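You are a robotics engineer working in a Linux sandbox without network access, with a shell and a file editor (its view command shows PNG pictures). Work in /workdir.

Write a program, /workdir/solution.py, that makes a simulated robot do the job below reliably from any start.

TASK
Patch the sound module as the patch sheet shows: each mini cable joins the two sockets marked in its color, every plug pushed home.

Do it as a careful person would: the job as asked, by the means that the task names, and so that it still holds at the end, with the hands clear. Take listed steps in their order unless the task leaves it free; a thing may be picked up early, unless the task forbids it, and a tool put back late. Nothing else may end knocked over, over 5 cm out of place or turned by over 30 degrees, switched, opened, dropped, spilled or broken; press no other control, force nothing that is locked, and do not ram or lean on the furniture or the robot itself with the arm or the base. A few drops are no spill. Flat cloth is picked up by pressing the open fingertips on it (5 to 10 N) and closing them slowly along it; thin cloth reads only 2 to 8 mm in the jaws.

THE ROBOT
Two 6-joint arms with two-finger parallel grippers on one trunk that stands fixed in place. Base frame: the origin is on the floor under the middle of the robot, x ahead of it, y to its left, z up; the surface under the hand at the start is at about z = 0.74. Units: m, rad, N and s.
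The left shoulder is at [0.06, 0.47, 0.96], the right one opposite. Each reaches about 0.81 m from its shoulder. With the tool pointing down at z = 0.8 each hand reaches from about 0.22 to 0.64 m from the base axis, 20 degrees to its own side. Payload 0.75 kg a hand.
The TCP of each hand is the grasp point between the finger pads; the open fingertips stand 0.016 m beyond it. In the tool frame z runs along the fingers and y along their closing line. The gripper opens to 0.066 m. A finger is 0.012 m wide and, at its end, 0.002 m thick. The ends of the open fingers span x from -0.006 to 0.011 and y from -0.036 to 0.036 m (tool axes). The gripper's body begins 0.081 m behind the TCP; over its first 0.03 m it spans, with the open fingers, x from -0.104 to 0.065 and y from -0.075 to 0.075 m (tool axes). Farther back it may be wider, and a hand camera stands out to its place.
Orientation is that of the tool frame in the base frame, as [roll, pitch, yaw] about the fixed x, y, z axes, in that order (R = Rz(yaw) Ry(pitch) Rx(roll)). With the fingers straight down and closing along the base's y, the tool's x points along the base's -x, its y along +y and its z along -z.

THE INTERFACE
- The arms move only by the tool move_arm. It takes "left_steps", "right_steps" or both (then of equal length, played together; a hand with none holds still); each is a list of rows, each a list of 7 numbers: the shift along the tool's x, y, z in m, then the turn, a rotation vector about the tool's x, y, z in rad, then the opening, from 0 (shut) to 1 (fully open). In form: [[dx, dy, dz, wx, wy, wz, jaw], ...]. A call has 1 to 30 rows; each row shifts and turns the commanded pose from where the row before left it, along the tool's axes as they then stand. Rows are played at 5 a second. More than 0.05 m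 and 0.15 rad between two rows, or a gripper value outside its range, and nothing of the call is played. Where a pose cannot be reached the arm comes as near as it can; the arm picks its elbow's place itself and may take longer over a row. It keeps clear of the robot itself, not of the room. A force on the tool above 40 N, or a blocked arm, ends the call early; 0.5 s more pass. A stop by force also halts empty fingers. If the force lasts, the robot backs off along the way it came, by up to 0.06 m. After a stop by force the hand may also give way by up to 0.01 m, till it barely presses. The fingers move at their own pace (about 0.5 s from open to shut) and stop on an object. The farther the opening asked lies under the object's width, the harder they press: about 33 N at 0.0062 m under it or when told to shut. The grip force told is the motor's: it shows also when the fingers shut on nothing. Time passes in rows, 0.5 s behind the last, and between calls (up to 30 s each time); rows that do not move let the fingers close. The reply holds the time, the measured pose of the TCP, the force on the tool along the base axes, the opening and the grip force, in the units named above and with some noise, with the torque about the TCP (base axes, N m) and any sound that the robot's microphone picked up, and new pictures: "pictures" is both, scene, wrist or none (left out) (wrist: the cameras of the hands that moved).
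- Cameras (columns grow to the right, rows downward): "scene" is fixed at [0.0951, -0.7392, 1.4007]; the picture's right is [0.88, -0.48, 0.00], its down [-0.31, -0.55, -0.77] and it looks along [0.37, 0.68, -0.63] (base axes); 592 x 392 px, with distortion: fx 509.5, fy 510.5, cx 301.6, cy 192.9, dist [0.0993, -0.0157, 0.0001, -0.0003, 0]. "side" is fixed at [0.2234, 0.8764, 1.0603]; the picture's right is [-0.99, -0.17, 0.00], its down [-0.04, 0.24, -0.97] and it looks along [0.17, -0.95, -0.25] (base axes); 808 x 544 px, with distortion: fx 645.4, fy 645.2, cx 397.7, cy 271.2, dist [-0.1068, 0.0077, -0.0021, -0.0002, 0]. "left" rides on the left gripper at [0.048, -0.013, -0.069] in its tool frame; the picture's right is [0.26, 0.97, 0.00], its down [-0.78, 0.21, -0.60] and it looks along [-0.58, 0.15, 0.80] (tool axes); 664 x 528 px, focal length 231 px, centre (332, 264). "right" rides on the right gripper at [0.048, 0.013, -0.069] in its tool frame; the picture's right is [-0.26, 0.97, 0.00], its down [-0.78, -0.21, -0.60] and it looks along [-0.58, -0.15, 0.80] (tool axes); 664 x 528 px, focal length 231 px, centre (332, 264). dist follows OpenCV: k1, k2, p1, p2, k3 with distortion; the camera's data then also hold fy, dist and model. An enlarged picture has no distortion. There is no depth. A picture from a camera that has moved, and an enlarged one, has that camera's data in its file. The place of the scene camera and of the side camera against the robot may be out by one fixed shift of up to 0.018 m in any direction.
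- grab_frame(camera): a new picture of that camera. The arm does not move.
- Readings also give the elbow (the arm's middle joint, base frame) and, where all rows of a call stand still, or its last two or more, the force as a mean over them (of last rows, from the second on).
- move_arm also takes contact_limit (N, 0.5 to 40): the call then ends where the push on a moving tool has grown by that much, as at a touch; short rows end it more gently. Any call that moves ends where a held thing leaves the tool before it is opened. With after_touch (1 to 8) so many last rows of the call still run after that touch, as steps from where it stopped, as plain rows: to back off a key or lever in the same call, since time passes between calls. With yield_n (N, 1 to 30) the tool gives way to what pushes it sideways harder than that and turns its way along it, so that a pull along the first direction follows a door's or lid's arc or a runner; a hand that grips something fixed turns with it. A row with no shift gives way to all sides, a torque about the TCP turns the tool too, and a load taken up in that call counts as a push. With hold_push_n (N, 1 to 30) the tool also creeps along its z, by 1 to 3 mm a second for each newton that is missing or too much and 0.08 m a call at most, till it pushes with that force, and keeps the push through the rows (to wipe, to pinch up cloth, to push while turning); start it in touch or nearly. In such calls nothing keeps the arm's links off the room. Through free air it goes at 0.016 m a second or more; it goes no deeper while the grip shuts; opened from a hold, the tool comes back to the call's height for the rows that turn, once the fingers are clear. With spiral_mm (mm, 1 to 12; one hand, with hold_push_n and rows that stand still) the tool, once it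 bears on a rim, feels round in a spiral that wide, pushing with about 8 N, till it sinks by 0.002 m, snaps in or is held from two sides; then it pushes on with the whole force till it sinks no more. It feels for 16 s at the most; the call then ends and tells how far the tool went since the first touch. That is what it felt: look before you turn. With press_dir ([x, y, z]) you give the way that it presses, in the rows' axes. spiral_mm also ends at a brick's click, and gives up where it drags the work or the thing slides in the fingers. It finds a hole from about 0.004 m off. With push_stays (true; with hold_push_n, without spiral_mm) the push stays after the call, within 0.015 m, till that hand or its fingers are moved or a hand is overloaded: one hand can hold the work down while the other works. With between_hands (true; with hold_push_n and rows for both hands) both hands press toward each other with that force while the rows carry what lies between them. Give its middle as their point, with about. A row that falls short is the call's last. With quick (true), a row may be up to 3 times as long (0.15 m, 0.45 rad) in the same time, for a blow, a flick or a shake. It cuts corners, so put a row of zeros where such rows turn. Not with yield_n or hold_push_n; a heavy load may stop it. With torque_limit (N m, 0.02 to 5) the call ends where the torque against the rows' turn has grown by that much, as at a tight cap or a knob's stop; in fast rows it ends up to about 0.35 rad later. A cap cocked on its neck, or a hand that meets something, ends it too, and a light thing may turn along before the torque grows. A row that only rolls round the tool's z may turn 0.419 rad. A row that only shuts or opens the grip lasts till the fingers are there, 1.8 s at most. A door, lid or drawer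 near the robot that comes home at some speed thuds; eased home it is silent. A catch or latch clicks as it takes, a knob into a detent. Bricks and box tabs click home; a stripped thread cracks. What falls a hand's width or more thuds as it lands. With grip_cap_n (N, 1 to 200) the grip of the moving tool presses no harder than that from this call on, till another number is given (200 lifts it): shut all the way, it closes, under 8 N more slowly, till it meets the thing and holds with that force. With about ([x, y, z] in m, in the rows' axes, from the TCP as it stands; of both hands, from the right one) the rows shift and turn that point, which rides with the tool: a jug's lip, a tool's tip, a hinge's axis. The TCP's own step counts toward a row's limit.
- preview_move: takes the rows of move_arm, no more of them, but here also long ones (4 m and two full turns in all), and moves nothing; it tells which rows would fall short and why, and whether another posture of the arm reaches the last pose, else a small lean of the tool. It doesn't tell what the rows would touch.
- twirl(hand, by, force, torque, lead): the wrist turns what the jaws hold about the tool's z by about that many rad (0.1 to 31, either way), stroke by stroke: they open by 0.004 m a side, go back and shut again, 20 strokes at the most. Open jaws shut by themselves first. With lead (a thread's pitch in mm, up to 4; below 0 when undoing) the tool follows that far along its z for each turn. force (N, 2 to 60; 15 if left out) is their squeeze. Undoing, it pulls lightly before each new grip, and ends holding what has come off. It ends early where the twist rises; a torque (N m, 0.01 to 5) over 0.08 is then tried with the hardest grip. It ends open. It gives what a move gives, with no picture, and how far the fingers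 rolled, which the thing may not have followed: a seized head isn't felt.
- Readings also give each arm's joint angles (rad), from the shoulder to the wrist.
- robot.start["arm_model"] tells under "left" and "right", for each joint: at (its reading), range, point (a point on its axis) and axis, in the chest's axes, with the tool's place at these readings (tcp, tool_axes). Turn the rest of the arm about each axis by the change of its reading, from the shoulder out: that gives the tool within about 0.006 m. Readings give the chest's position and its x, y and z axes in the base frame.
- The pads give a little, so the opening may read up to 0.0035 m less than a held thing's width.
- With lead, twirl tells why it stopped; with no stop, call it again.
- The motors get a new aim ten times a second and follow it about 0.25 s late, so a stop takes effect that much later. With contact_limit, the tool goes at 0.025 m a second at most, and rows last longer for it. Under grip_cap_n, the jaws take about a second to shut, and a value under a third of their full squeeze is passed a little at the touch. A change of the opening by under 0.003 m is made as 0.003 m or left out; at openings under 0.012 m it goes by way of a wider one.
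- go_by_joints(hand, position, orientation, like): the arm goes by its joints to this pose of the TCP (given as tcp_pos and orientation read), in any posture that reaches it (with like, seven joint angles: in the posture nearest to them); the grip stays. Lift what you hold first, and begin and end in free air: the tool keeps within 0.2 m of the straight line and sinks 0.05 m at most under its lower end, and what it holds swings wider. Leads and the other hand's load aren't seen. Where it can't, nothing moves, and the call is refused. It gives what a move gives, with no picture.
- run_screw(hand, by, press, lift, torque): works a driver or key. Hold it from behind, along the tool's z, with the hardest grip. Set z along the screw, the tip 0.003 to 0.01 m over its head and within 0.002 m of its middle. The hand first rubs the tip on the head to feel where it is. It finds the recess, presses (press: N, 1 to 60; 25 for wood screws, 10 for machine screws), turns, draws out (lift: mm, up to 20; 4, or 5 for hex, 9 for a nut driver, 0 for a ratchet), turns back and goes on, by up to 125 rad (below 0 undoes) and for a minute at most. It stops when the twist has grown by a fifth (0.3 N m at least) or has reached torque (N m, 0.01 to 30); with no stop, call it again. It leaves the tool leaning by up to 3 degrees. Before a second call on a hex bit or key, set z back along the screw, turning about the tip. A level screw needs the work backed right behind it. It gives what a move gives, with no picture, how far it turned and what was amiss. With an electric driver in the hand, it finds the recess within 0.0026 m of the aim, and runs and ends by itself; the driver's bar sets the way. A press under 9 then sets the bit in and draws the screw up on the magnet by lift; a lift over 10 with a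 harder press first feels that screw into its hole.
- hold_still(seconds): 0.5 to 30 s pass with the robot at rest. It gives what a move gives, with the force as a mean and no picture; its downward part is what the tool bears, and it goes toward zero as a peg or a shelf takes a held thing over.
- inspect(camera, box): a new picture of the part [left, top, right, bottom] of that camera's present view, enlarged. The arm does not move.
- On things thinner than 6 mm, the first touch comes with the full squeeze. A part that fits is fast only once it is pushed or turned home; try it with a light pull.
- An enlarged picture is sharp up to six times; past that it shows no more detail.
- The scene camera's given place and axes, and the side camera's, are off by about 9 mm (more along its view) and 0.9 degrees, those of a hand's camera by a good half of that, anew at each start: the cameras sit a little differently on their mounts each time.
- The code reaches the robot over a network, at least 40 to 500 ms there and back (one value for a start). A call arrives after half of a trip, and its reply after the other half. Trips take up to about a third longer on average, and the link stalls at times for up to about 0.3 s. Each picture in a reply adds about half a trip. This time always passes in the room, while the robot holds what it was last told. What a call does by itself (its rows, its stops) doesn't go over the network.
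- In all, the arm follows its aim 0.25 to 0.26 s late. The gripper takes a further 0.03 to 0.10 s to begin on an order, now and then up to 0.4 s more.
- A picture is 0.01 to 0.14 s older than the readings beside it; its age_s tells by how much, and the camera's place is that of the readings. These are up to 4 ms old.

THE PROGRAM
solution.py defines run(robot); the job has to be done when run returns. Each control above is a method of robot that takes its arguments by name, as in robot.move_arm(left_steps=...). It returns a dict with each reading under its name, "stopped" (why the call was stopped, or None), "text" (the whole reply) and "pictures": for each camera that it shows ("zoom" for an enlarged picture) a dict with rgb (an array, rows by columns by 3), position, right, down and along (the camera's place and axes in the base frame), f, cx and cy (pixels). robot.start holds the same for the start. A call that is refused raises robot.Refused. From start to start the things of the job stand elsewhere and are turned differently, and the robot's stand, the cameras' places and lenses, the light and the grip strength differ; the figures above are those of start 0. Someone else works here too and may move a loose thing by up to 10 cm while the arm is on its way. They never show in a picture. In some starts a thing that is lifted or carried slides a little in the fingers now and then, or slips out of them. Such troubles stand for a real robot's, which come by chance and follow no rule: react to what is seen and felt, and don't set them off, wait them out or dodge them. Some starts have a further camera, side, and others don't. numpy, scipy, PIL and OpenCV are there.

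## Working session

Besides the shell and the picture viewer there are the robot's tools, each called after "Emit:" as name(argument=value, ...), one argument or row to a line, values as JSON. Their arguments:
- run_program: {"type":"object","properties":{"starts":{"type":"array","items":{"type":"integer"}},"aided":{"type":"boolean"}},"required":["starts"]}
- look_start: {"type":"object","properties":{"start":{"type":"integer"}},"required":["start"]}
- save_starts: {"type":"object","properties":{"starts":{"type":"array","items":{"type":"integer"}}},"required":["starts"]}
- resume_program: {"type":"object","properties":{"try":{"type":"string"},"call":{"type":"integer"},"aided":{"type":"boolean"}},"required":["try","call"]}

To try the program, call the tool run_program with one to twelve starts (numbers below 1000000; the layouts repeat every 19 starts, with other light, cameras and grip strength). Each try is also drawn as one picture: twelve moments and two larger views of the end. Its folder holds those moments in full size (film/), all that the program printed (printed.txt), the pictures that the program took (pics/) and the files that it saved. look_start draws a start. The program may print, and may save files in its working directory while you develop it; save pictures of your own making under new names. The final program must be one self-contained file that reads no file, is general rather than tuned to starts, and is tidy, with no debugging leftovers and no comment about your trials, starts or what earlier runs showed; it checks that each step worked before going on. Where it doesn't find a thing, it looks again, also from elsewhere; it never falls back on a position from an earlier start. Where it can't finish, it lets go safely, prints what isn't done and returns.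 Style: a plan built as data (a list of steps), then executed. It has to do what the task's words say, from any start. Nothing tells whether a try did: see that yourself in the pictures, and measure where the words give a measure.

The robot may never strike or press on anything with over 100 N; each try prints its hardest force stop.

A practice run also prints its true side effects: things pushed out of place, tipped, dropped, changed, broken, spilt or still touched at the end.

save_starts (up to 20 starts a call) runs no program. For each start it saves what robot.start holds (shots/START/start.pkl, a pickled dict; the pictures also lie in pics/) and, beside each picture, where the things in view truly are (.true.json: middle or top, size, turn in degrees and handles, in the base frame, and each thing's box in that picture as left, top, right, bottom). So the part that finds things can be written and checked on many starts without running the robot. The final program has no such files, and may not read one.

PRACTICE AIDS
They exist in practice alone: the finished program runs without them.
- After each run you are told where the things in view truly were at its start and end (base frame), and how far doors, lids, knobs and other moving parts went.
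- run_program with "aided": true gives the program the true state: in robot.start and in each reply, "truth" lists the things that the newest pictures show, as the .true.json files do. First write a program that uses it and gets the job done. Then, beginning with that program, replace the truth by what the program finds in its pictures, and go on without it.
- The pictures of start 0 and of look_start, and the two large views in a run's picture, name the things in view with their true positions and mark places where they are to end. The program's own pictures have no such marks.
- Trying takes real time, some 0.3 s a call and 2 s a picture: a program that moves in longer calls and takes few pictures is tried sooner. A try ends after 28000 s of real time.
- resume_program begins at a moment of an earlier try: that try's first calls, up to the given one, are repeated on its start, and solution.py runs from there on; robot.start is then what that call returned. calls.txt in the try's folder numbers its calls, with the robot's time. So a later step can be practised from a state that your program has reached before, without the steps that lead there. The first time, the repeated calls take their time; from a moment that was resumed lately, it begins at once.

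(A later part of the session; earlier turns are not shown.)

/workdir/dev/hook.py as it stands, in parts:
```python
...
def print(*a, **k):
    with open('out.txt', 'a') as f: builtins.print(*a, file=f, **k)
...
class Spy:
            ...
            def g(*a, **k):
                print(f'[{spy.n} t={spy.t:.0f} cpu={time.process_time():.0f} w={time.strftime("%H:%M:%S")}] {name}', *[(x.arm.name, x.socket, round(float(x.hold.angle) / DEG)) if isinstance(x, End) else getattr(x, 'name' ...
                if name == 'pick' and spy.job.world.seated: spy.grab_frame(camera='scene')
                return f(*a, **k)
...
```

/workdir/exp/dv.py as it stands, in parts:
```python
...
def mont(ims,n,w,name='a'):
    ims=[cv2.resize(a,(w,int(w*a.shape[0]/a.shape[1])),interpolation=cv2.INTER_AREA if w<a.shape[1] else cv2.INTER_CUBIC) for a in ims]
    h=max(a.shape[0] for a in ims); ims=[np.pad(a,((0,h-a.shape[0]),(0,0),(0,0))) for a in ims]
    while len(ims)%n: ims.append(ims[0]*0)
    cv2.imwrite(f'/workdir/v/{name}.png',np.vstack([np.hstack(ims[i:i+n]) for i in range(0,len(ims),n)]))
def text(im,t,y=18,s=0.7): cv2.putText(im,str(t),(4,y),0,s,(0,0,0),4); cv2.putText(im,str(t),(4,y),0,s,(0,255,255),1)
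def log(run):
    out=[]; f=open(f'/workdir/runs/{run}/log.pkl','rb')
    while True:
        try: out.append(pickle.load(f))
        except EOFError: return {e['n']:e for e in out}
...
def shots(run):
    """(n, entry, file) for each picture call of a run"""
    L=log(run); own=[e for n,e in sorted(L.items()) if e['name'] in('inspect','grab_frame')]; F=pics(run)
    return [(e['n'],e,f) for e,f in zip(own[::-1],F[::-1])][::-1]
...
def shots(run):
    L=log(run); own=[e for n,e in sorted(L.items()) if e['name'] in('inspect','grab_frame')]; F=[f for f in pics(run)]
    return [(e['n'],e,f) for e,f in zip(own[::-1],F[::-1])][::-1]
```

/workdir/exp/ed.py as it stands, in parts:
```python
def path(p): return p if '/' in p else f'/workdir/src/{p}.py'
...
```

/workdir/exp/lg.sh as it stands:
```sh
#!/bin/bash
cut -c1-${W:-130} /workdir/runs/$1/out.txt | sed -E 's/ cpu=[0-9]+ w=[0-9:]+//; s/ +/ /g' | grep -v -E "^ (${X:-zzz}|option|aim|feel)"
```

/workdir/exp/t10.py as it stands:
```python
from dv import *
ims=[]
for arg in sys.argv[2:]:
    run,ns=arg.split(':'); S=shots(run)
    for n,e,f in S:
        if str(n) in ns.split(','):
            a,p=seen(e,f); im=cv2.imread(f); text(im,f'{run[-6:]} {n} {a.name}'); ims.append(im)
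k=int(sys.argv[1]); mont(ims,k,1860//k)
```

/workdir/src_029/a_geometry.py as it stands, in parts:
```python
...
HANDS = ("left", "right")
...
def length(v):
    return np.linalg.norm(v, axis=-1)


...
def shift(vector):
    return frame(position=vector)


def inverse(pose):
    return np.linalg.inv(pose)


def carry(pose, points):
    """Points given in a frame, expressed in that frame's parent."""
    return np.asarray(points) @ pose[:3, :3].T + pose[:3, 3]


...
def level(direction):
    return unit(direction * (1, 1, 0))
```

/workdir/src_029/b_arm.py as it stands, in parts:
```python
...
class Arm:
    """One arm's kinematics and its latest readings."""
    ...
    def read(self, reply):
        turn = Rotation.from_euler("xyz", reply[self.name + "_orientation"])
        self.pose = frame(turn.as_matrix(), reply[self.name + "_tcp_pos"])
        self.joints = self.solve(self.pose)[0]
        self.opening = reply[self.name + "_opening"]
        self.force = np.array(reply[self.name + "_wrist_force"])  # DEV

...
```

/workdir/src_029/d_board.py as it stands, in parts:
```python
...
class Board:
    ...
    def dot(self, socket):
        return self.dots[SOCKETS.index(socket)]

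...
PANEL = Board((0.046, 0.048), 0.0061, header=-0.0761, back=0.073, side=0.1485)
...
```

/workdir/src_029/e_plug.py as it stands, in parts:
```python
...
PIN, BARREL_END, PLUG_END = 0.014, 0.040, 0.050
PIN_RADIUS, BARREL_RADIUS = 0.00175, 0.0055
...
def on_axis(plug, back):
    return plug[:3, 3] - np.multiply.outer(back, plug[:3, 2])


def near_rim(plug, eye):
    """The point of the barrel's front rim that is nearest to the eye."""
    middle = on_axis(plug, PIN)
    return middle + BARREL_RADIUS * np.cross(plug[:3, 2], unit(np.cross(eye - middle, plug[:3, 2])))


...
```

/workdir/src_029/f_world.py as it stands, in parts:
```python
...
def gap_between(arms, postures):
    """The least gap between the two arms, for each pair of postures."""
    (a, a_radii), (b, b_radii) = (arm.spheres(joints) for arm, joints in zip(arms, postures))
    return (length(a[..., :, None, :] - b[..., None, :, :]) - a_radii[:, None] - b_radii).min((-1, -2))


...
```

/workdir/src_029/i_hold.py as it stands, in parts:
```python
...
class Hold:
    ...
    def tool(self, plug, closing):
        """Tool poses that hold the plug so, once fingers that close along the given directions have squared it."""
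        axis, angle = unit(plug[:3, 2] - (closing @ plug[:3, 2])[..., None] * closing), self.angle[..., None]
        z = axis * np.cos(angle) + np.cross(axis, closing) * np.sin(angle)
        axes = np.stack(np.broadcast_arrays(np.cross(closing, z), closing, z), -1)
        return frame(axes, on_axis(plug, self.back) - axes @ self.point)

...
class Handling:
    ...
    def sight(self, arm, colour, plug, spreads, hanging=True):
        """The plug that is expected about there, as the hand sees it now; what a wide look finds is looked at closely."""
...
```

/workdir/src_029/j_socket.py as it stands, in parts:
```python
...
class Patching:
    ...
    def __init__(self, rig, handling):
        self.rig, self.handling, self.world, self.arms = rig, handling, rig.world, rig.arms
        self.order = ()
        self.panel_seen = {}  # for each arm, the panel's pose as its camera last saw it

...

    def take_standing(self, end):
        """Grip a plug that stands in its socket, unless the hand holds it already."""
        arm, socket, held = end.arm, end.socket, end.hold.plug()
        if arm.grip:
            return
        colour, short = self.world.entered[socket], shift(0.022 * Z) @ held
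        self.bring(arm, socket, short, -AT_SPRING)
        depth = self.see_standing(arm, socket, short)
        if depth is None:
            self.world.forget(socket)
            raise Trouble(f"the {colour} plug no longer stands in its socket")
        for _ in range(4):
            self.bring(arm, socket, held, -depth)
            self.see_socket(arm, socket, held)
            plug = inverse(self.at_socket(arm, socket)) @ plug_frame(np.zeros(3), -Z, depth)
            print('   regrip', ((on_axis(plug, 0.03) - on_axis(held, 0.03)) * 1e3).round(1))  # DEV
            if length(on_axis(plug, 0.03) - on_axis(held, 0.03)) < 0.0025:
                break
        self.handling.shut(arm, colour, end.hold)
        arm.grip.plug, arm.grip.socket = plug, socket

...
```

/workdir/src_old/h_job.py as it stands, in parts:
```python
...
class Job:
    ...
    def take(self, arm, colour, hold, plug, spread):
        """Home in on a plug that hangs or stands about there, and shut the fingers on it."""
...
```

```bash
cd /workdir && sed -n '/^\[265 t/,/^\[362 /p' runs/029_start17/out.txt | grep -E "grip|take_h" | cut -c1-90 | sed -E 's/ +/ /g'; cat > exp/t48.py <<'EOF'
from dv import *
for arg in sys.argv[1:]:
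    s,a,b=arg.split(':'); L=log('029_start'+s); print('==',s)
    for n in range(int(a),int(b)+1):
        e=L[n]
        if e['name']!='move_arm': continue
        A=e['arms']; P=[x['pose'] for x in A]
        arms=[]
        for x in A: o=Arm.__new__(Arm); vars(o).update(x); arms.append(o)
        print(n,[(k[0],len(v)) for k,v in e['kw'].items() if 'steps' in k],*[f"{p[:3,3].round(3)} q{x['joints'].round(1)} f{x['force']}" for p,x in zip(P,A)],'d',round(length(P[0][:3,3]-P[1][:3,3]),3),'gap',round(gap_between(arms,[x.joints for x in arms]),3),re.findall(r'row \d+ \(\w+',e['text'])[:1])
EOF
python3 exp/t48.py 14:460:465 16:214:218 16:443:447 17:60:64 18:444:449 22:343:347 | sed -E 's/ +/ /g; s/\[ /[/g'
```

```text
 grip 0.68 [ 1.9 -4.8 -29.2] [ 92. -139.6]
[280 t=352 cpu=32 w=19:55:50] take_hanging right
 grip 0.91 [ 2.3 5.6 -35.9] [47.5 0.9]
[296 t=373 cpu=33 w=19:57:43] take_hanging right
 grip 0.77 [ 3.1 8.7 -28.7] [50.3 2.8]
[313 t=394 cpu=34 w=19:59:33] take_hanging right
 grip 0.85 [ 2.4 5.8 -32.6] [52. 2.5]
[328 t=412 cpu=34 w=20:01:14] take_hanging right
 grip 0.87 [ 2.5 7.2 -30.7] [49.4 1.6]
[343 t=430 cpu=35 w=20:02:57] take_hanging right
 grip 0.78 [ 1.9 5.2 -29.2] [55.1 7.9]
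 grip 0.83 [ 2.7 -6.9 -29.2] [86.2 1.9]
 grip 0.47 [ 1.7 2.5 -30.7] [66.6 12.6]
[362 t=450 cpu=36 w=20:04:54] take_hanging right
== 14
460 [('r', 1)] [0.431 0.024 1.318] q[-0.9 0.1 1.1 0. 0.5 1.6] f[1.7 -1.8 0.4] [0.385 0.035 1.031] q[1.3 0.6 1.2 -1.1 1.1 0.7] f[3. 8. 0.3] d 0.291 gap 0.102 []
461 [('r', 3)] [0.431 0.024 1.318] q[-0.9 0.1 1.1 0. 0.5 1.6] f[2.5 -2. 0.8] [0.385 0.035 1.031] q[1.3 0.6 1.2 -1.1 1.1 0.7] f[-0.3 0.6 0.3] d 0.291 gap 0.103 []
463 [('l', 15), ('r', 15)] [0.431 0.024 1.319] q[-0.9 0.1 1.1 0. 0.5 1.6] f[1.2 -2.2 1.3] [0.368 0.034 1.087] q[1.3 0.5 1. -1. 1.2 0.5] f[0.4 1.8 -3.2] d 0.24 gap 0.063 []
464 [('l', 15), ('r', 15)] [0.436 0.045 1.177] q[-0.9 0.2 1.1 0. 1. 0.7] f[0.8 -0.2 0.5] [0.38 -0.083 1.068] q[1.1 0.3 1.3 -0.6 1.3 0.4] f[2.4 5.4 1.1] d 0.177 gap 0.055 []
465 [('l', 18), ('r', 18)] [0.394 0.088 1.1 ] q[-0.9 0.3 1.1 0. 1.5 -0.2] f[2.4 -16.2 13.9] [0.368 -0.076 1.049] q[0.9 0.4 1.1 -0. 1.5 0.1] f[-13.7 12. -22.7] d 0.174 gap 0.06 ['row 13 (right']
== 16
214 [('r', 1)] [0.434 0.035 1.31 ] q[-1.1 0.2 1.1 1.3 0.8 0.3] f[-0.8 0.3 -0.5] [0.399 -0.007 1.023] q[1.2 0.3 1.7 -1.4 0.7 0.8] f[-2.4 -5. 0.5] d 0.293 gap 0.095 []
215 [('r', 3)] [0.434 0.035 1.31 ] q[-1.1 0.2 1.1 1.3 0.8 0.3] f[-1.3 1.3 -0.3] [0.4 -0.007 1.023] q[1.1 0.3 1.7 -1.4 0.7 0.8] f[0.9 0.8 0.7] d 0.292 gap 0.094 []
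217 [('l', 25), ('r', 25)] [0.434 0.035 1.31 ] q[-1.1 0.2 1.1 1.3 0.8 0.3] f[-1.3 1.9 0.3] [0.384 -0.014 1.075] q[1.2 0.2 1.6 -1.2 0.7 0.6] f[0.2 -0.8 -2.3] d 0.246 gap 0.06 []
218 [('l', 18), ('r', 18)] [0.404 0.092 1.096] q[-0.8 0.3 1. 0. 1.5 -0.2] f[9.4 -23.1 18. ] [0.38 -0.079 1.053] q[0.9 0.4 1.1 -0. 1.5 0.1] f[-14.4 9.2 -20.8] d 0.178 gap 0.061 ['row 4 (right']
== 16
443 [('l', 1)] [0.399 -0. 1.013] q[-1.2 0.6 1.1 1. 1.3 -0.7] f[1.1 -7.1 0.2] [0.434 -0.031 1.318] q[1. 0.1 1.2 -1.2 0.6 -0.4] f[0.8 2.3 0.2] d 0.309 gap 0.093 []
444 [('l', 3)] [0.399 0. 1.013] q[-1.2 0.6 1.1 1. 1.3 -0.7] f[-0.9 3. -1. ] [0.434 -0.03 1.319] q[1. 0.1 1.2 -1.2 0.6 -0.4] f[0.9 -0.1 -1.1] d 0.309 gap 0.094 []
446 [('l', 26), ('r', 26)] [0.382 -0.003 1.069] q[-1.3 0.6 0.9 1. 1.5 -0.6] f[1.2 1.3 -2.1] [0.434 -0.031 1.319] q[1. 0.1 1.2 -1.2 0.6 -0.4] f[0.5 0.5 -1.5] d 0.257 gap 0.041 []
447 [('l', 17), ('r', 17)] [0.389 0.086 1.04 ] q[-0.9 0.4 1.1 0. 1.5 -0.1] f[3.5 -23.2 -12.1] [0.401 -0.093 1.086] q[0.9 0.3 1.1 -0. 1.5 0.2] f[0.3 8.4 8.8] d 0.185 gap 0.067 ['row 7 (left']
== 17
60 [('l', 1)] [0.348 -0.021 1.025] q[-1.4 0.5 1.4 1.3 1.2 -0.8] f[-0.4 6.3 1. ] [0.384 -0.031 1.309] q[1.2 0. 1.3 -1.3 0.6 -0.3] f[-1.2 -2.7 -1.1] d 0.287 gap 0.098 []
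61 [('l', 3)] [0.349 -0.021 1.025] q[-1.4 0.5 1.4 1.3 1.2 -0.8] f[0.1 0.9 -0.3] [0.384 -0.031 1.309] q[1.2 0. 1.3 -1.3 0.6 -0.3] f[-1.5 -1.8 -0.4] d 0.286 gap 0.098 []
63 [('l', 26), ('r', 26)] [0.33 -0.02 1.077] q[-1.4 0.5 1.3 1.2 1.3 -0.7] f[0.1 0.6 -2.3] [0.384 -0.031 1.309] q[1.2 0.1 1.3 -1.3 0.6 -0.3] f[-0.9 -1.6 -1.4] d 0.238 gap 0.058 []
64 [('l', 24), ('r', 24)] [0.33 0.079 1.041] q[-1. 0.3 1.3 0. 1.4 -0.2] f[-2.8 -26.4 -13.8] [0.35 -0.094 1.096] q[0.9 0.2 1.2 -0.1 1.4 0.3] f[2.7 13.8 9.8] d 0.183 gap 0.067 ['row 9 (left']
== 18
444 [('r', 1)] [0.429 0.024 1.316] q[-0.9 0.1 1.1 0. 0.5 1.6] f[2.2 -1.6 -0.7] [0.382 0.022 1.03 ] q[1.3 0.7 0.9 -1. 1.4 0.6] f[0.1 2.2 0.3] d 0.29 gap 0.091 []
445 [('r', 3)] [0.429 0.024 1.317] q[-0.9 0.1 1.1 0. 0.5 1.6] f[1.4 -2.3 0.1] [0.382 0.023 1.031] q[1.3 0.7 0.9 -1. 1.4 0.6] f[0.8 5.6 0.8] d 0.29 gap 0.091 []
447 [('l', 15), ('r', 15)] [0.428 0.024 1.317] q[-0.9 0.1 1.1 0. 0.5 1.6] f[2.6 -2.1 0. ] [0.367 0.024 1.091] q[1.3 0.7 0.7 -0.9 1.5 0.5] f[-1.8 -9.5 -3.1] d 0.234 gap 0.04 []
448 [('l', 15), ('r', 15)] [0.433 0.044 1.175] q[-0.9 0.2 1.1 0. 1. 0.7] f[-3.3 3.1 -4.1] [0.375 -0.078 1.032] q[1.1 0.3 1.3 -0.5 1.3 0.5] f[3.8 6.7 1.2] d 0.197 gap 0.045 []
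449 [('l', 17), ('r', 17)] [0.387 0.083 1.101] q[-0.9 0.3 1.1 0. 1.4 -0.2] f[-0.1 -18.2 17.1] [0.37 -0.081 1.047] q[0.9 0.4 1.1 -0. 1.5 0.1] f[-13.3 14.7 -24.9] d 0.173 gap 0.062 ['row 10 (left']
== 22
343 [('r', 1)] [0.462 0.02 1.307] q[-0.8 0.2 1. -0.1 0.5 1.7] f[-2.8 2.5 -3.1] [0.421 0.029 1.025] q[1.2 0.7 0.9 -1.1 1.3 0.7] f[-2.7 -7.1 -0.4] d 0.286 gap 0.094 []
344 [('r', 3)] [0.462 0.02 1.307] q[-0.8 0.2 1. -0.1 0.5 1.7] f[-3.3 2.1 -2. ] [0.421 0.028 1.023] q[1.2 0.7 1. -1.1 1.3 0.7] f[1.6 6.8 1.6] d 0.287 gap 0.095 []
346 [('l', 28), ('r', 28)] [0.463 0.02 1.307] q[-0.8 0.2 1. -0.1 0.5 1.7] f[-3. 1.1 -1.4] [0.404 0.028 1.075] q[1.3 0.7 0.9 -1.1 1.4 0.6] f[0.1 0.5 -2.4] d 0.24 gap 0.055 []
347 [('l', 17), ('r', 17)] [0.417 0.084 1.103] q[-0.8 0.4 0.9 0. 1.5 -0.2] f[0.9 -17.8 16.3] [0.403 -0.079 1.048] q[0.9 0.5 1. -0. 1.5 0.1] f[-13.4 12.4 -23.4] d 0.172 gap 0.063 ['row 11 (left']
```

```bash
cd /workdir && ls runs/029_start{14,16,17,18,19,21,22,12,13}/film | tr '\n' ' '; echo; for s in 14 16 17 18 19 21 22 12 13; do echo "== $s: $(grep -B60 -E 'STOPPED' runs/029_start$s/out.txt | grep -E 'approach|spread|STOPPED' | sed -E 's/ cpu=[0-9]+ w=[0-9:]+//; s/ +/ /g' | grep -B2 STOPPED | grep -B1 -A1 spread | cut -c1-24 | tr '\n' '|')"; done; echo; for s in 12 13 14 15 16 17 18 19 20 21 22 23; do grep -E 'approach|spread|STOPPED|take_hang' runs/029_start$s/out.txt | awk '/take_hanging/{h=substr($NF,1,1)} /approach/{a=$2" "$3} /spread/{printf "%s(%s)%s ", h,a,substr($1,2); sp=1; next} /STOPPED/{if(sp)printf "XX "} {sp=0}'; echo; done
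```

```text
runs/029_start12/film: 00_0s.png 01_37s.png 02_71s.png 03_109s.png 04_160s.png 05_222s.png 06_312s.png 07_421s.png 08_583s.png 09_682s.png 10_761s.png 11_848s.png  runs/029_start13/film: 00_0s.png 01_41s.png 02_66s.png 03_105s.png 04_147s.png 05_208s.png 06_262s.png 07_365s.png 08_474s.png 09_549s.png 10_589s.png 11_646s.png  runs/029_start14/film: 00_0s.png 01_41s.png 02_67s.png 03_111s.png 04_139s.png 05_197s.png 06_238s.png 07_336s.png 08_419s.png 09_581s.png 10_673s.png 11_751s.png  runs/029_start16/film: 00_0s.png 01_42s.png 02_71s.png 03_114s.png 04_166s.png 05_228s.png 06_284s.png 07_396s.png 08_526s.png 09_664s.png 10_739s.png 11_853s.png  runs/029_start17/film: 00_0s.png 01_31s.png 02_56s.png 03_86s.png 04_114s.png 05_144s.png 06_180s.png 07_226s.png 08_284s.png 09_371s.png 10_459s.png 11_553s.png  runs/029_start18/film: 00_0s.png 01_30s.png 02_66s.png 03_92s.png 04_115s.png 05_147s.png 06_197s.png 07_249s.png 08_311s.png 09_386s.png 10_493s.png 11_585s.png  runs/029_start19/film: 00_0s.png 01_42s.png 02_75s.png 03_115s.png 04_169s.png 05_225s.png 06_348s.png 07_478s.png 08_605s.png 09_707s.png 10_824s.png 11_953s.png  runs/029_start21/film: 00_0s.png 01_39s.png 02_77s.png 03_117s.png 04_167s.png 05_234s.png 06_363s.png 07_497s.png 08_649s.png 09_759s.png 10_862s.png 11_953s.png  runs/029_start22/film: 00_0s.png 01_29s.png 02_54s.png 03_79s.png 04_103s.png 05_126s.png 06_150s.png 07_191s.png 08_238s.png 09_296s.png 10_359s.png 11_436s.png 
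== 14:  approach 20 -7 0.027 [-|[388 t=589] spread| STOPPED 391 stopped in |--| approach -20 28 0.052 [|[462 t=716] spread| STOPPED 465 stopped in |
== 16:  approach 0 28 0.052 [ 1|[216 t=330] spread| STOPPED 218 stopped in |--| approach 30 -28 0.041 [|[445 t=672] spread| STOPPED 447 stopped in |--| approach 40 28 0.049 [ |[516 t=784] spread| STOPPED 519 stopped in |
== 17:  approach 30 -28 0.049 [|[62 t=91] spread| STOPPED 64 stopped in r|
== 18:  approach 10 -7 0.021 [-|[344 t=414] spread| STOPPED 347 stopped in |--| approach -30 21 0.043 [|[446 t=549] spread| STOPPED 449 stopped in |
== 19:  approach -40 28 0.051 [|[698 t=908] spread| STOPPED 705 stopped in |
== 21:  approach 30 -28 0.05 [-|[333 t=478] spread| STOPPED 334 stopped in |--| approach 10 21 0.043 [ |[369 t=534] spread| STOPPED 372 stopped in |
== 22:  approach -30 28 0.052 [|[345 t=408] spread| STOPPED 347 stopped in |
== 12:  approach 50 35 0.035 [-|[89 t=127] spread| STOPPED 91 stopped in r|--| approach 20 -28 0.052 [|[564 t=778] spread| STOPPED 566 stopped in |
== 13:  approach 20 -28 0.052 [|[110 t=139] spread| STOPPED 112 stopped in |

l(50 35)89 XX r(20 28)191 l(30 21)450 l(20 -28)564 XX 
l(20 -28)110 XX 
l(10 -21)85 l(20 -7)388 XX r(-20 28)462 XX 
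l(20 -28)55 l(-30 21)113 XX l(-60 -28)262 r(-60 21)289 r(40 -21)440 r(-30 14)524 l(50 -21)601 
l(-10 28)96 r(0 28)216 XX l(-20 21)334 l(30 -28)445 XX r(40 28)516 XX 
l(30 -28)62 XX 
l(40 28)55 l(10 -7)344 XX r(-30 21)446 XX 
l(-10 -28)105 l(-40 -28)311 r(-20 21)406 l(-20 -28)566 r(-40 28)698 XX 
l(50 -28)97 r(0 28)263 l(30 -21)350 r(20 -28)624 l(20 -28)or l(20 -28)icture 
l(20 -28)65 l(40 21)191 XX l(30 -28)333 XX r(10 21)369 XX r(-40 -21)464 r(-60 -35)596 
l(10 -28)54 l(10 -28)190 r(-30 28)345 XX 
l(10 -28)74 r(10 -21)115 r(20 -28)261 r(-30 28)349 l(0 -21)459 r(-30 21)564 l(0 28)715 
```

```bash
cd /workdir && python3 - <<'EOF'
import sys; sys.path.insert(0,'/workdir/exp')
from dv import *
ims=[]
for f in ['16/film/04_166s','17/film/03_86s','17/film/02_56s','18/film/09_386s','19/film/03_115s','21/film/07_497s']:
    im=cv2.imread(f'runs/029_start{f}.png'); text(im,f); print(im.shape); ims.append(im)
for s,a in (('14',465),('16',218),('16',447),('17',64),('18',449),('22',347)):
    for n,e,f in [x for x in shots('029_start'+s) if x[0]>a][:2]:
        im=cv2.imread(f); text(im,f"{s} {n} {e['kw']['camera']}"); ims.append(im)
mont(ims,6,310)
EOF
```

```text
(400, 640, 3)
(400, 640, 3)
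(400, 640, 3)
(400, 640, 3)
(400, 640, 3)
(400, 640, 3)
```

View /workdir/v/a.png

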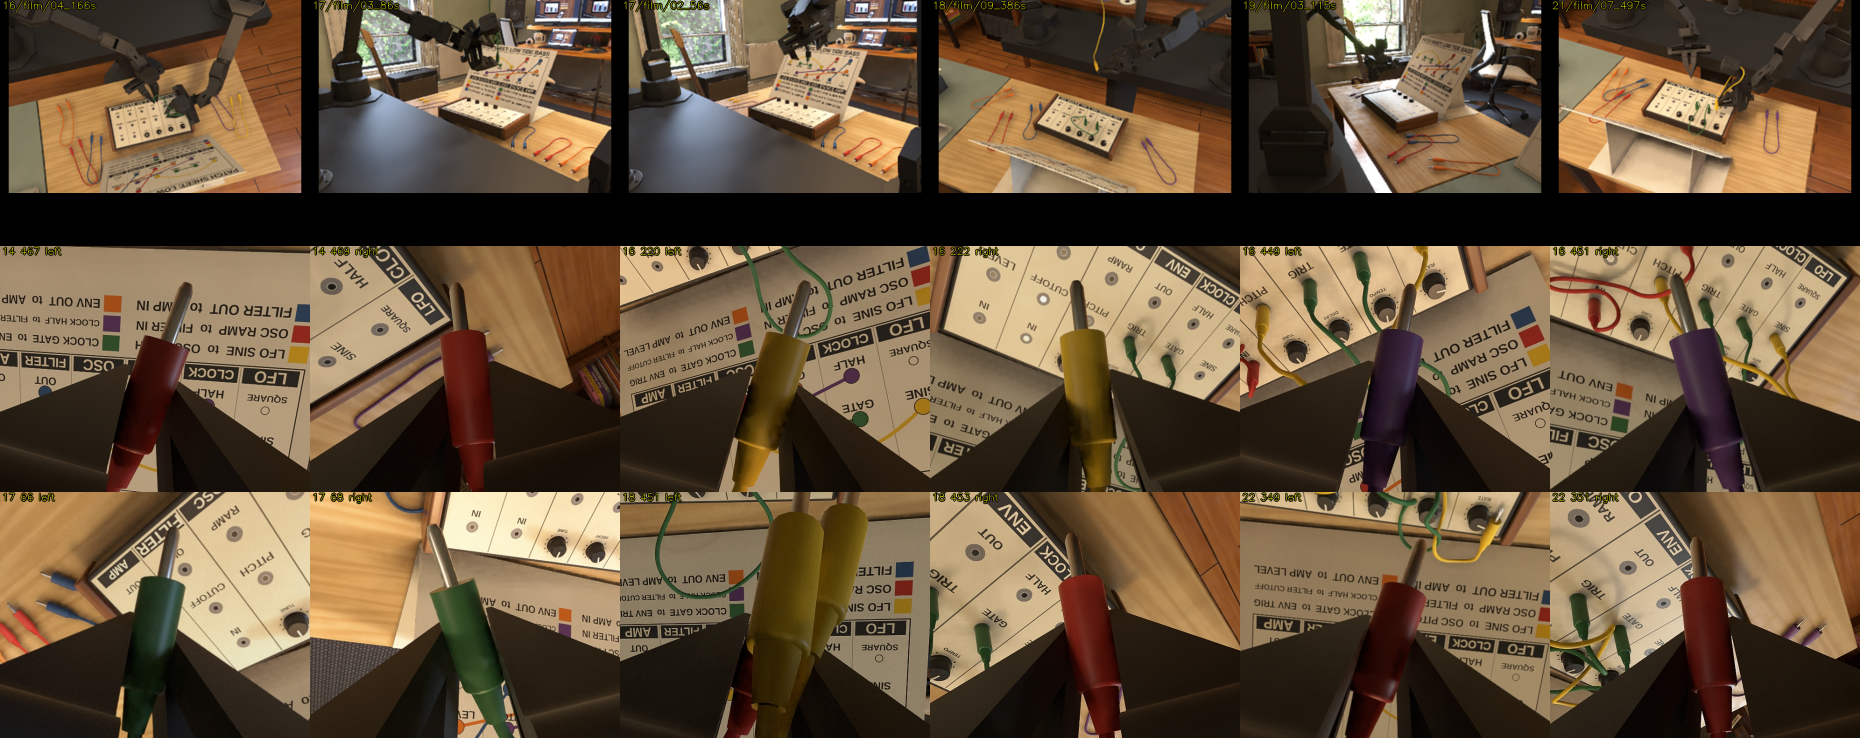

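```bash
cd /workdir
cat > exp/t49.py <<'EOF'
from dv import *
import inspect
run=sys.argv[1]
def A(x): o=Arm.__new__(Arm); vars(o).update(x); return o
for s in sys.argv[2:]:
    R=f'{run}_start{s}'; L=log(R); S={n:(e,f) for n,e,f in shots(R)}
    T=open(f'/workdir/runs/{R}/out.txt').read()
    marks=[(int(m[1]),m[2],m[3]) for m in re.finditer(r"\[(\d+) t=.*?\] (\w+)(.*)",T)]
    pre={}
    for (n0,step,arg),(n1,_,_) in zip(marks,marks[1:]):
        if step not in('enter','take_standing'): continue
        side,sock,_=eval(arg); k=HANDS.index(side); out=f'{s}:{n0} {step[:2]} {side[0]}{sock[0]}{sock[1]}'; new=False
        for n in range(n0+1,n1):
            e=L[n]
            if e['name']!='move_arm' or n+2 not in L or n+1 not in S: continue
            rows=len(e['kw'].get(side+'_steps',[])); a=e['arms'][k]
            if not a['grip']: continue
            if rows==10 and step=='enter' and abs(np.array(e['kw'][side+'_steps'])[:,5]).max()>.04: pre[k]=a['grip']['plug']; kind='pk'
            elif rows==7 and k in pre: kind='D' if step=='enter' else 'P'+('*' if 'snap' in e['text'] else '')
            else: continue
            a=A(L[n+1]['arms'][k]); post=L[n+2]; tool=inverse(post['panel_seen'][side]@shift(PANEL.dot(sock)))@a.pose
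            pin=tool@pre[k]; g=post['arms'][k]['grip']
            ah=level(tool[:3,2]); sd=np.cross(Z,ah); f=on_axis(pin,.03)
            out+=f" |{kind} z{pin[2,3]*1e3:.1f} f{f@ah*1e3:.1f},{f@sd*1e3:.1f} t{pin[:3,3]@ah*1e3:.1f},{pin[:3,3]@sd*1e3:.1f}"
            if g:
                eye=carry(tool,a.mount[:3,3]); sight=near_rim(tool@g['plug'],eye)-eye
                out+=f" d{(PIN-eye[2]-sight[2]*(length(eye[:2])-BARREL_RADIUS)/length(sight[:2]))*1e3:.1f}"
        print(out[:230])
EOF
python3 exp/t49.py 029 14 15 16 18 19 20 21 22 23
```

```text
14:90 en l11 |pk z-2.9 f1.3,-0.0 t1.3,-0.6 d2.5 |D z-4.6 f1.5,-0.1 t1.6,-0.8 d4.1
14:100 en r12 |pk z0.0 f2.5,-1.5 t2.5,-1.5 d-0.6 |pk z-3.1 f0.2,0.4 t0.3,0.1 d3.0 |D z-7.4 f0.8,0.2 t0.9,-0.1 d7.2
14:134 ta r12 |P* z-16.5 f0.4,0.2 t0.5,-0.2
14:139 ta l11 |P z-10.9 f3.0,-1.1 t3.4,-1.8
14:143 ta l11 |P* z-17.6 f-3.6,-0.2 t-4.1,-3.3
15:60 en l11 |pk z-3.9 f-0.1,-0.0 t-0.2,-1.0 d4.2
15:117 en l11 |pk z-2.7 f0.1,1.0 t0.2,-0.1 d2.6 |D z-7.1 f-0.3,0.9 t-0.1,-0.3 d7.2
15:129 en r12 |pk z-3.3 f1.6,-0.1 t1.3,-0.3 d2.8 |D z-8.3 f0.5,-0.3 t0.4,-0.7 d8.5
15:147 ta l11
15:293 en l11 |pk z-3.5 f0.6,0.8 t0.4,0.1 d3.2 |D z-7.0 f0.5,0.7 t0.4,-0.0 d6.8
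15:303 en r12 |pk z-2.7 f1.0,0.8 t1.1,0.6 d2.3 |D z-7.7 f0.1,0.4 t0.3,0.3 d7.7
15:319 ta r12 |P z-14.0 f1.1,0.1 t1.4,0.1
15:323 ta r12 |P* z-15.3 f-0.8,-0.7 t-1.2,2.1
15:333 ta l11 |P* z-14.5 f-0.5,-0.2 t-0.6,-0.9
15:445 en l10 |pk z-3.8 f0.2,1.4 t0.2,0.2 d3.7 |D z-7.0 f0.4,1.0 t0.4,-0.0 d6.8
15:457 en r13 |pk z-3.4 f0.4,0.5 t0.3,0.1 d3.3 |D z-7.2 f1.1,0.3 t1.3,-0.0 d6.8
15:465 ta r13 |P* z-15.0 f-0.0,0.2 t0.3,-0.1
15:470 ta l10 |P* z-15.1 f-0.9,0.3 t-0.9,-0.6
15:529 en l03 |pk z-3.7 f0.6,-0.0 t0.7,-0.1 d3.5 |D z-6.9 f0.6,-0.1 t0.9,-0.0 d6.7
15:541 en r24
15:551 ta l03
16:100 en l11 |pk z-3.9 f0.3,1.7 t-0.1,0.9 d3.6 |D z-7.8 f-0.3,1.3 t-0.7,0.5 d7.8
16:112 en r12 |pk z-2.8 f1.1,0.7 t1.2,0.2 d2.4 |D z-5.5 f2.1,0.9 t2.4,0.5 d4.7
16:122 ta r12 |P* z-19.1 f0.2,0.1 t0.5,-0.5
16:127 ta l11 |P* z-14.9 f0.0,0.2 t-0.5,-0.3
16:230 en l10 |pk z-4.0 f0.5,0.2 t0.4,0.6 d3.9 |D z-7.0 f0.9,0.2 t0.9,0.5 d6.8
16:242 en r13 |pk z-3.3 f-1.1,1.1 t-0.4,0.4 d3.7 |D z-4.8 f1.2,2.1 t2.2,1.4 d4.0
16:252 ta r13 |P* z-17.6 f1.7,0.4 t2.6,0.0
16:257 ta l10 |P* z-16.7 f-1.3,0.1 t-1.6,0.4
16:338 en l03 |pk z-3.3 f0.3,-0.1 t-0.0,-0.2 d3.2 |D z-7.8 f0.5,-0.0 t0.3,-0.2 d7.6
16:356 en r24
16:369 en r24 |pk z-1.4 f0.3,-0.5 t0.3,-0.3 d1.2 |D z-7.3 f-0.1,0.1 t-0.2,0.2 d7.3
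16:385 ta r24 |P* z-14.6 f-0.5,0.1 t-0.6,0.1
16:390 ta l03 |P* z-14.3 f0.9,0.1 t0.7,-0.2
16:531 en l01
16:546 en l01
18:59 en l11 |pk z-3.6 f1.5,1.4 t1.3,0.7 d2.8 |D z-7.5 f1.4,1.2 t1.4,0.6 d6.8
18:69 en r12 |pk z-3.1 f-0.2,1.5 t-0.0,0.8 d3.3 |D z-7.8 f-0.5,1.1 t-0.3,0.3 d8.0
18:79 ta r12 |P* z-15.2 f1.1,0.4 t1.3,-0.1
18:84 ta l11 |P* z-16.6 f0.4,0.3 t0.4,-0.3
19:109 en l11 |pk z-3.9 f1.8,-0.1 t1.9,-0.5 d3.0 |D z-7.8 f0.4,-0.4 t0.6,-1.0 d7.5
19:125 en r12 |pk z-2.7 f0.3,0.8 t0.8,-0.2 d2.6 |D z-7.8 f0.5,0.6 t0.9,-0.3 d7.6
19:135 ta r12 |P* z-15.5 f0.4,0.1 t0.6,-0.6
19:140 ta l11 |P* z-14.7 f-0.4,-0.3 t-0.3,-0.8
19:316 en l10 |pk z-3.5 f-0.3,-0.1 t0.3,0.4 d3.6 |D z-6.9 f0.2,-0.3 t0.9,0.3 d6.8
19:330 en r13 |pk z-3.4 f-0.1,0.7 t0.1,0.2 d3.4 |D z-7.8 f0.2,0.7 t0.5,0.1 d7.8
19:340 ta r13 |P* z-16.2 f-0.6,0.2 t-0.6,-0.5
19:345 ta l10 |P* z-18.6 f-1.1,-0.1 t-0.5,0.6
19:411 en l03 |pk z-3.1 f0.2,-1.2 t0.3,-0.3 d3.1 |D z-7.9 f-0.3,-0.9 t-0.2,0.1 d8.0
19:423 en r24 |pk z-3.1 f0.7,-0.3 t0.8,0.3 d2.8 |D z-7.0 f0.2,0.2 t0.5,0.7 d6.9
19:433 ta r24 |P* z-19.3 f-1.2,0.1 t-1.0,0.4
19:438 ta l03 |P* z-15.4 f-0.6,-0.6 t-0.6,0.3
19:571 en l01 |pk z-3.3 f-0.5,-1.1 t-0.4,-0.5 d3.6 |D z-8.3 f-0.9,-0.9 t-0.7,-0.3 d8.6
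19:583 en r14 |pk z-3.4 f0.1,-1.6 t-0.0,-1.2 d3.1 |D z-7.3 f0.4,-1.5 t0.4,-1.2 d6.9
19:593 ta r14 |P* z-18.1 f-0.3,-0.1 t-0.4,-0.0
19:598 ta l01 |P* z-14.3 f-0.8,-0.6 t-0.9,0.1
19:702 en l04
20:102 en l11 |pk z-3.8 f1.4,-1.2 t1.1,-0.3 d3.5 |D z-8.3 f1.2,-1.0 t0.9,-0.2 d8.0
20:116 en r12 |pk z-3.7 f1.5,-1.4 t1.1,-0.4 d3.3 |pk z-3.7 f1.2,-1.5 t1.3,-0.9 d3.1
20:140 ta r12 |P* z-15.3 f0.1,0.1 t0.2,0.7
20:145 ta l11 |P* z-14.9 f1.6,-0.2 t1.2,0.2
20:268 en l10 |pk z-3.3 f-0.3,-0.7 t-0.3,0.1 d3.4 |D z-7.2 f0.5,-0.8 t0.7,-0.1 d6.9
20:282 en r13 |pk z-3.3 f0.0,1.3 t0.3,0.3 d3.3 |D z-8.2 f0.6,1.1 t0.9,0.2 d7.9
20:292 ta r13 |P* z-15.1 f-0.2,0.3 t0.1,-0.6
20:297 ta l10 |P* z-14.9 f-0.4,-0.3 t-0.3,0.5
20:354 en l01 |pk z-3.4 f0.7,-1.1 t0.2,-0.6 d3.2 |D z-8.0 f0.4,-0.9 t0.1,-0.5 d7.9
20:368 en r14 |pk z-4.3 f-0.2,1.1 t-0.0,0.2 d4.4 |D z-7.8 f-0.0,1.0 t0.2,0.1 d7.8
20:378 ta r14 |P* z-14.2 f-0.4,0.4 t-0.3,-0.3
20:383 ta l01 |P* z-14.7 f0.2,-0.7 t-0.2,-0.7
20:628 en l04 |pk z-1.8 f0.8,1.0 t-0.2,1.1 d1.4 |D z-2.4 f2.3,1.2 t1.7,1.2 d0.4 |pk z-2.8 f0.6,-0.6 t1.0,-0.5 d2.7 |D z-8.5 f0.2,-0.5 t0.6,-0.5 d8.2 |pk z-3.0 f-2.4,-0.8 t-1.2,-0.3 d3.4 |D z-7.7 f-0.9,-0.9 t0.3,-0.5 d7.4 |pk z-4.2
21:69 en l11 |pk z-0.7 f-14.9,-1.2 t-16.1,1.6 d6.9 |D z33.7 f1.4,-0.8 t-7.7,-3.2 d-32.4 |D z8.5 f0.8,-0.6 t1.7,-2.5 d-8.9 |pk z-3.6 f1.0,1.4 t0.9,-0.0 d3.7 |D z16.1 f0.6,0.3 t-12.9,-1.4 d-10.3 |pk z-0.7 f-6.6,0.7 t0.0,1.8 d4.1 |pk
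21:195 en l11 |pk z-0.8 f-6.8,1.2 t0.8,1.8 d3.6 |D z9.7 f-1.1,-1.0 t8.8,0.7 d-8.3 |pk z-3.5 f-2.1,1.4 t0.8,-0.0 d4.2 |D z-5.4 f0.2,1.3 t3.3,-0.1 d5.7 |pk z-3.2 f9.3,0.9 t0.4,0.1 d-1.8 |D z-5.0 f8.3,0.8 t-0.3,0.0 d0.8
21:255 en r12 |pk z-2.8 f1.3,0.7 t1.7,0.4 d2.7 |D z-7.1 f0.4,0.6 t0.8,0.2 d7.3
21:265 ta r12 |P* z-17.5 f-0.5,0.1 t-0.3,-0.2
21:270 ta l11 |P z-17.5 f4.2,-0.0 t-4.4,-1.0
21:274 ta l11 |P* z-21.0 f-9.3,0.4 t-10.9,-0.4
21:341 en l10
21:469 en l10 |pk z-4.4 f0.8,-0.3 t1.2,0.1 d3.9 |D z-7.9 f2.4,-0.2 t3.1,0.2 d6.7
21:481 en r13 |pk z1.5 f-2.0,0.7 t1.8,-0.7 d-0.7 |pk z-3.1 f-1.8,0.9 t-1.2,0.0 d3.7 |D z-7.4 f-0.6,1.0 t0.1,0.1 d7.3
21:521 ta r13 |P* z-18.0 f-1.7,0.5 t-1.4,-0.6
21:526 ta l10 |P* z-18.9 f2.8,0.3 t3.4,0.9
21:600 en l03 |pk z-3.8 f-0.2,-1.0 t-0.0,-0.2 d3.9 |D z-7.8 f-0.1,-0.8 t0.1,-0.0 d7.8
21:610 en r24 |pk z-4.3 f1.6,-0.9 t1.0,-0.3 d3.6 |D z-9.5 f0.5,-0.8 t-0.1,-0.2 d9.2
21:622 ta r24 |P* z-16.4 f0.8,-0.1 t0.1,0.2
21:627 ta l03 |P* z-16.5 f-0.7,-0.0 t-0.5,0.8
22:59 en l11 |pk z-3.5 f0.6,0.3 t0.6,-0.1 d3.3 |D z-7.6 f0.3,0.3 t0.3,-0.2 d7.5
22:73 en r12 |pk z-3.4 f0.3,0.3 t0.4,0.1 d3.4 |D z-9.2 f0.1,0.2 t0.0,0.0 d9.2
22:83 ta r12 |P* z-14.4 f-0.3,0.1 t-0.3,-0.2
22:88 ta l11 |P* z-15.1 f1.2,0.4 t1.1,-0.1
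22:195 en l10 |pk z-3.1 f-0.2,-1.1 t1.0,-0.2 d3.0 |D z-4.8 f2.2,-1.0 t3.8,-0.2 d3.7
22:207 en r13 |pk z-3.5 f1.1,0.9 t1.3,0.4 d3.1 |D z-7.4 f0.7,0.8 t1.0,0.3 d7.1
22:217 ta r13 |P* z-17.0 f-0.4,0.2 t-0.3,-0.2
22:222 ta l10
23:79 en l11
23:119 en l11 |pk z-3.2 f1.2,0.9 t0.6,0.0 d2.6 |D z-7.2 f1.2,1.0 t0.6,0.2 d6.7
23:131 en r12 |pk z-3.6 f1.2,0.2 t1.3,-0.2 d3.1 |D z-8.8 f0.8,0.1 t1.0,-0.4 d8.4
23:141 ta r12 |P* z-16.5 f1.4,-0.1 t1.6,-0.7
23:146 ta l11 |P* z-14.8 f0.1,0.1 t-0.4,-0.7
23:267 en l10 |pk z-4.4 f-1.1,-0.9 t0.3,-0.2 d4.9
23:277 en r13 |pk z-3.6 f0.5,-0.1 t0.3,-0.2 d3.4 |D z-8.6 f0.7,-0.1 t0.5,-0.5 d8.2
23:285 ta r13 |P* z-15.6 f0.4,-0.0 t0.0,-0.5
23:290 ta l10 |P* z-14.5 f0.0,0.1 t1.4,0.5
23:354 en l03 |pk z-3.8 f0.5,-0.0 t-0.1,0.1 d3.7 |D z-7.9 f0.5,0.2 t-0.0,0.4 d7.9
23:370 en r24 |pk z-3.9 f-0.9,0.1 t1.0,0.4 d4.0 |D z-8.9 f-0.8,0.3 t1.2,0.6 d8.9
23:380 ta r24 |P* z-16.8 f-1.4,0.3 t0.5,0.6
23:385 ta l03 |P z-12.1 f1.3,0.6 t1.0,0.7
23:389 ta l03 |P* z-17.4 f-3.4,0.1 t-7.2,1.2
23:463 en l01 |pk z-4.0 f-0.3,-2.1 t0.9,-1.0 d4.0 |D z-6.1 f0.4,-2.4 t1.8,-1.3 d5.5
23:473 en r14 |pk z-3.5 f-0.9,0.6 t-1.1,-0.1 d4.1 |D z-8.2 f1.2,0.7 t1.1,-0.2 d8.2 |pk z-2.3 f0.4,0.5 t0.2,0.1 d2.1 |D z-7.7 f-0.1,0.8 t-0.2,0.3 d8.5 |D z31.6 f1.3,-8.6 t-6.8,-7.6 d-27.1
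23:498 ta l01
23:569 en l01 |pk z-1.4 f6.0,1.6 t1.9,1.1 d-2.3 |D z-4.5 f4.5,1.1 t0.7,0.4 d2.0
23:593 en r14 |pk z-2.2 f0.2,0.8 t0.1,0.1 d2.2 |D z-8.3 f0.2,0.6 t0.2,-0.1 d8.3
23:603 ta r14 |P* z-14.6 f0.3,0.4 t0.3,-0.2
23:608 ta l01 |P* z-16.2 f2.5,0.8 t-1.3,0.2
23:719 en l04 |pk z-4.6 f2.5,0.7 t1.6,1.2 d3.9 |pk z-4.4 f1.9,0.8 t0.8,0.1 d3.7 |D z-8.0 f1.7,1.0 t0.6,0.4 d7.4
23:737 en r25 |D z15.1 f-4.1,-10.9 t-15.0,-6.7 d-4.4 |pk z-1.3 f0.1,-0.9 t0.6,-0.5 d0.9 |D z-2.0 f2.4,-1.0 t3.3,-0.8 d-0.6 |pk z-3.2 f1.2,-0.5 t0.7,0.2 d2.8 |D z-6.7 f-0.0,-0.3 t-0.3,0.6 d6.7
23:767 ta r25 |P* z-14.6 f-0.2,-0.5 t-0.4,0.2 d14.6
23:771 ta r25 |P z-14.7 f0.3,0.2 t0.2,0.6 d14.3
23:776 ta r25
23:778 ta r25
```

```bash
cd /workdir
W=140 exp/lg.sh 029_start12 | sed -n 2,16p; echo; W=150 exp/lg.sh 029_start13 | sed -n '/STOPPED 465/,/^\[505/p' | grep -v recover | head -40; python3 exp/t10.py 5 029_start12:9,11 029_start13:137,141,468,480,482 029_start15:543,545,547,549 029_start16:358,360 029_start23:81,83 029_start21:73,487 029_start23:747,741 029_start20:632,650
```

```text
[8 t=10] pick green
 pick [1.38, 9.49, 0.62, inf] left [0.439 0.154 0.715] 85.0 0.029
 over [-18.2 1. -51. ] [0.4566 0.1504 0.7067] [-1. 0.05 0. ] [ 1.8 -0.1 1.4]
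 STOPPED 13 stopped in row 2 (left hand): the force on the tool passed its limit at 40 N (the readings are from after the stop); the comma
green: a move ended early (stopped in row 2 (left hand): the force on the tool passed its limit at 40 N (the readings are from after the sto
[13 t=25] recover green
[15 t=28] pick green
 pick [1.02, 9.44, 0.88, inf] left [0.435 0.147 0.74 ] 85.0 0.029
 over [ -4.8 7.2 -35.8] [0.4423 0.1485 0.7473] [-1. 0.06 -0.01] [ 0.6 -1.4 1.3]
 over [-6.9 0.8 -8.8] [0.4497 0.1502 0.7397] [-1. 0.06 0.01] [ 2.8 -1.4 1.8]
 over [ 2.7 -1.1 6.8] [0.4457 0.1506 0.746 ] [-1. 0.06 0.03] [-6.1 3.6 1.6]
 over [-4.2 1. -2. ] [0.4492 0.1509 0.7407] [-1. 0.06 0.03] [ 6.4 -3.9 -2.6]
 over [ 1.6 0.2 -0.7] [0.4482 0.1504 0.7416] [-1. 0.05 0.01] [-5.3 4.8 0.9]
 touch 4.4 0.7583 [-5.2 2.9 15.1]
 shut 0.0094 [ 0.4 0. -0.5]

 STOPPED 465 stopped in row 5 (left hand): the force on the tool passed its limit at 40 N (the readings are from after the stop); the commanded pose
green: a move ended early (stopped in row 5 (left hand): the force on the tool passed its limit at 40 N (the readings are from after the stop); the co
[467 t=464] pick yellow
 STOPPED 469 stopped in row 4 (left hand): the arm was blocked; the commanded pose is now the measured one
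yellow: a move ended early (stopped in row 4 (left hand): the arm was blocked; the commanded pose is now the measured one)
 STOPPED 471 stopped in row 4 (left hand): the arm was blocked (hand on something outside); the commanded pose is now the measured one
 STOPPED 473 stopped in row 4 (left hand): the arm was blocked; the commanded pose is now the measured one
[475 t=474] pick yellow
 STOPPED 477 stopped in row 3 (left hand): the arm was blocked; the commanded pose is now the measured one
yellow: a move ended early (stopped in row 3 (left hand): the arm was blocked; the commanded pose is now the measured one)
[479 t=478] pick yellow
 HEARD 481 heard: pop, pop
 pick [5.7, inf, 6.07, inf] left [0.471 0.464 0.744] 85.0 0.029
 over [ 1.2 -2. -43.7] [0.4729 0.4632 0.7457] [-1. 0.05 0.01] [0.7 0.1 1.1]
 over [-0.4 -0.6 -1.4] [0.4731 0.4633 0.7456] [-1. 0.05 0.01] [1.4 0.3 2.4]
 touch 1.0 0.7665 [-10.1 1.9 27.7]
 shut 0.0 [ 1.7 -0.1 -1.4]
yellow: the left hand did not get the yellow plug alone
[492 t=492] pick yellow
 pick [5.1, inf, 6.15, inf] left [0.47 0.464 0.746] 85.0 0.029
 over [ -2.8 -1.3 -40. ] [0.471 0.4643 0.7471] [-1. 0.02 0.01] [1.1 0.1 1. ]
 over [ 0.3 0.7 -0.8] [0.4714 0.4645 0.7466] [-1. 0.02 0.02] [-4.6 0.4 1.2]
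 touch 1.4 0.7662 [-13.9 0.4 17.9]
 shut 0.0 [ 0. 0.3 -0.8]
yellow: the left hand did not get the yellow plug alone
[505 t=504] pick yellowTraceback (most recent call last):
  File "/workdir/exp/t10.py", line 7, in <module>
    a,p=seen(e,f); im=cv2.imread(f); text(im,f'{run[-6:]} {n} {a.name}'); ims.append(im)
        ~~~~^^^^^
  File "/workdir/exp/dv.py", line 30, in seen
    a=O(); vars(a).update([a for a in e['arms'] if a['name']==e['kw']['camera']][0]); p=load(f); p.pose=a.pose@a.mount
                          ~~~~~~~~~~~~~~~~~~~~~~~~~~~~~~~~~~~~~~~~~~~~~~~~~~~~~~^^^
IndexError: list index out of range
```

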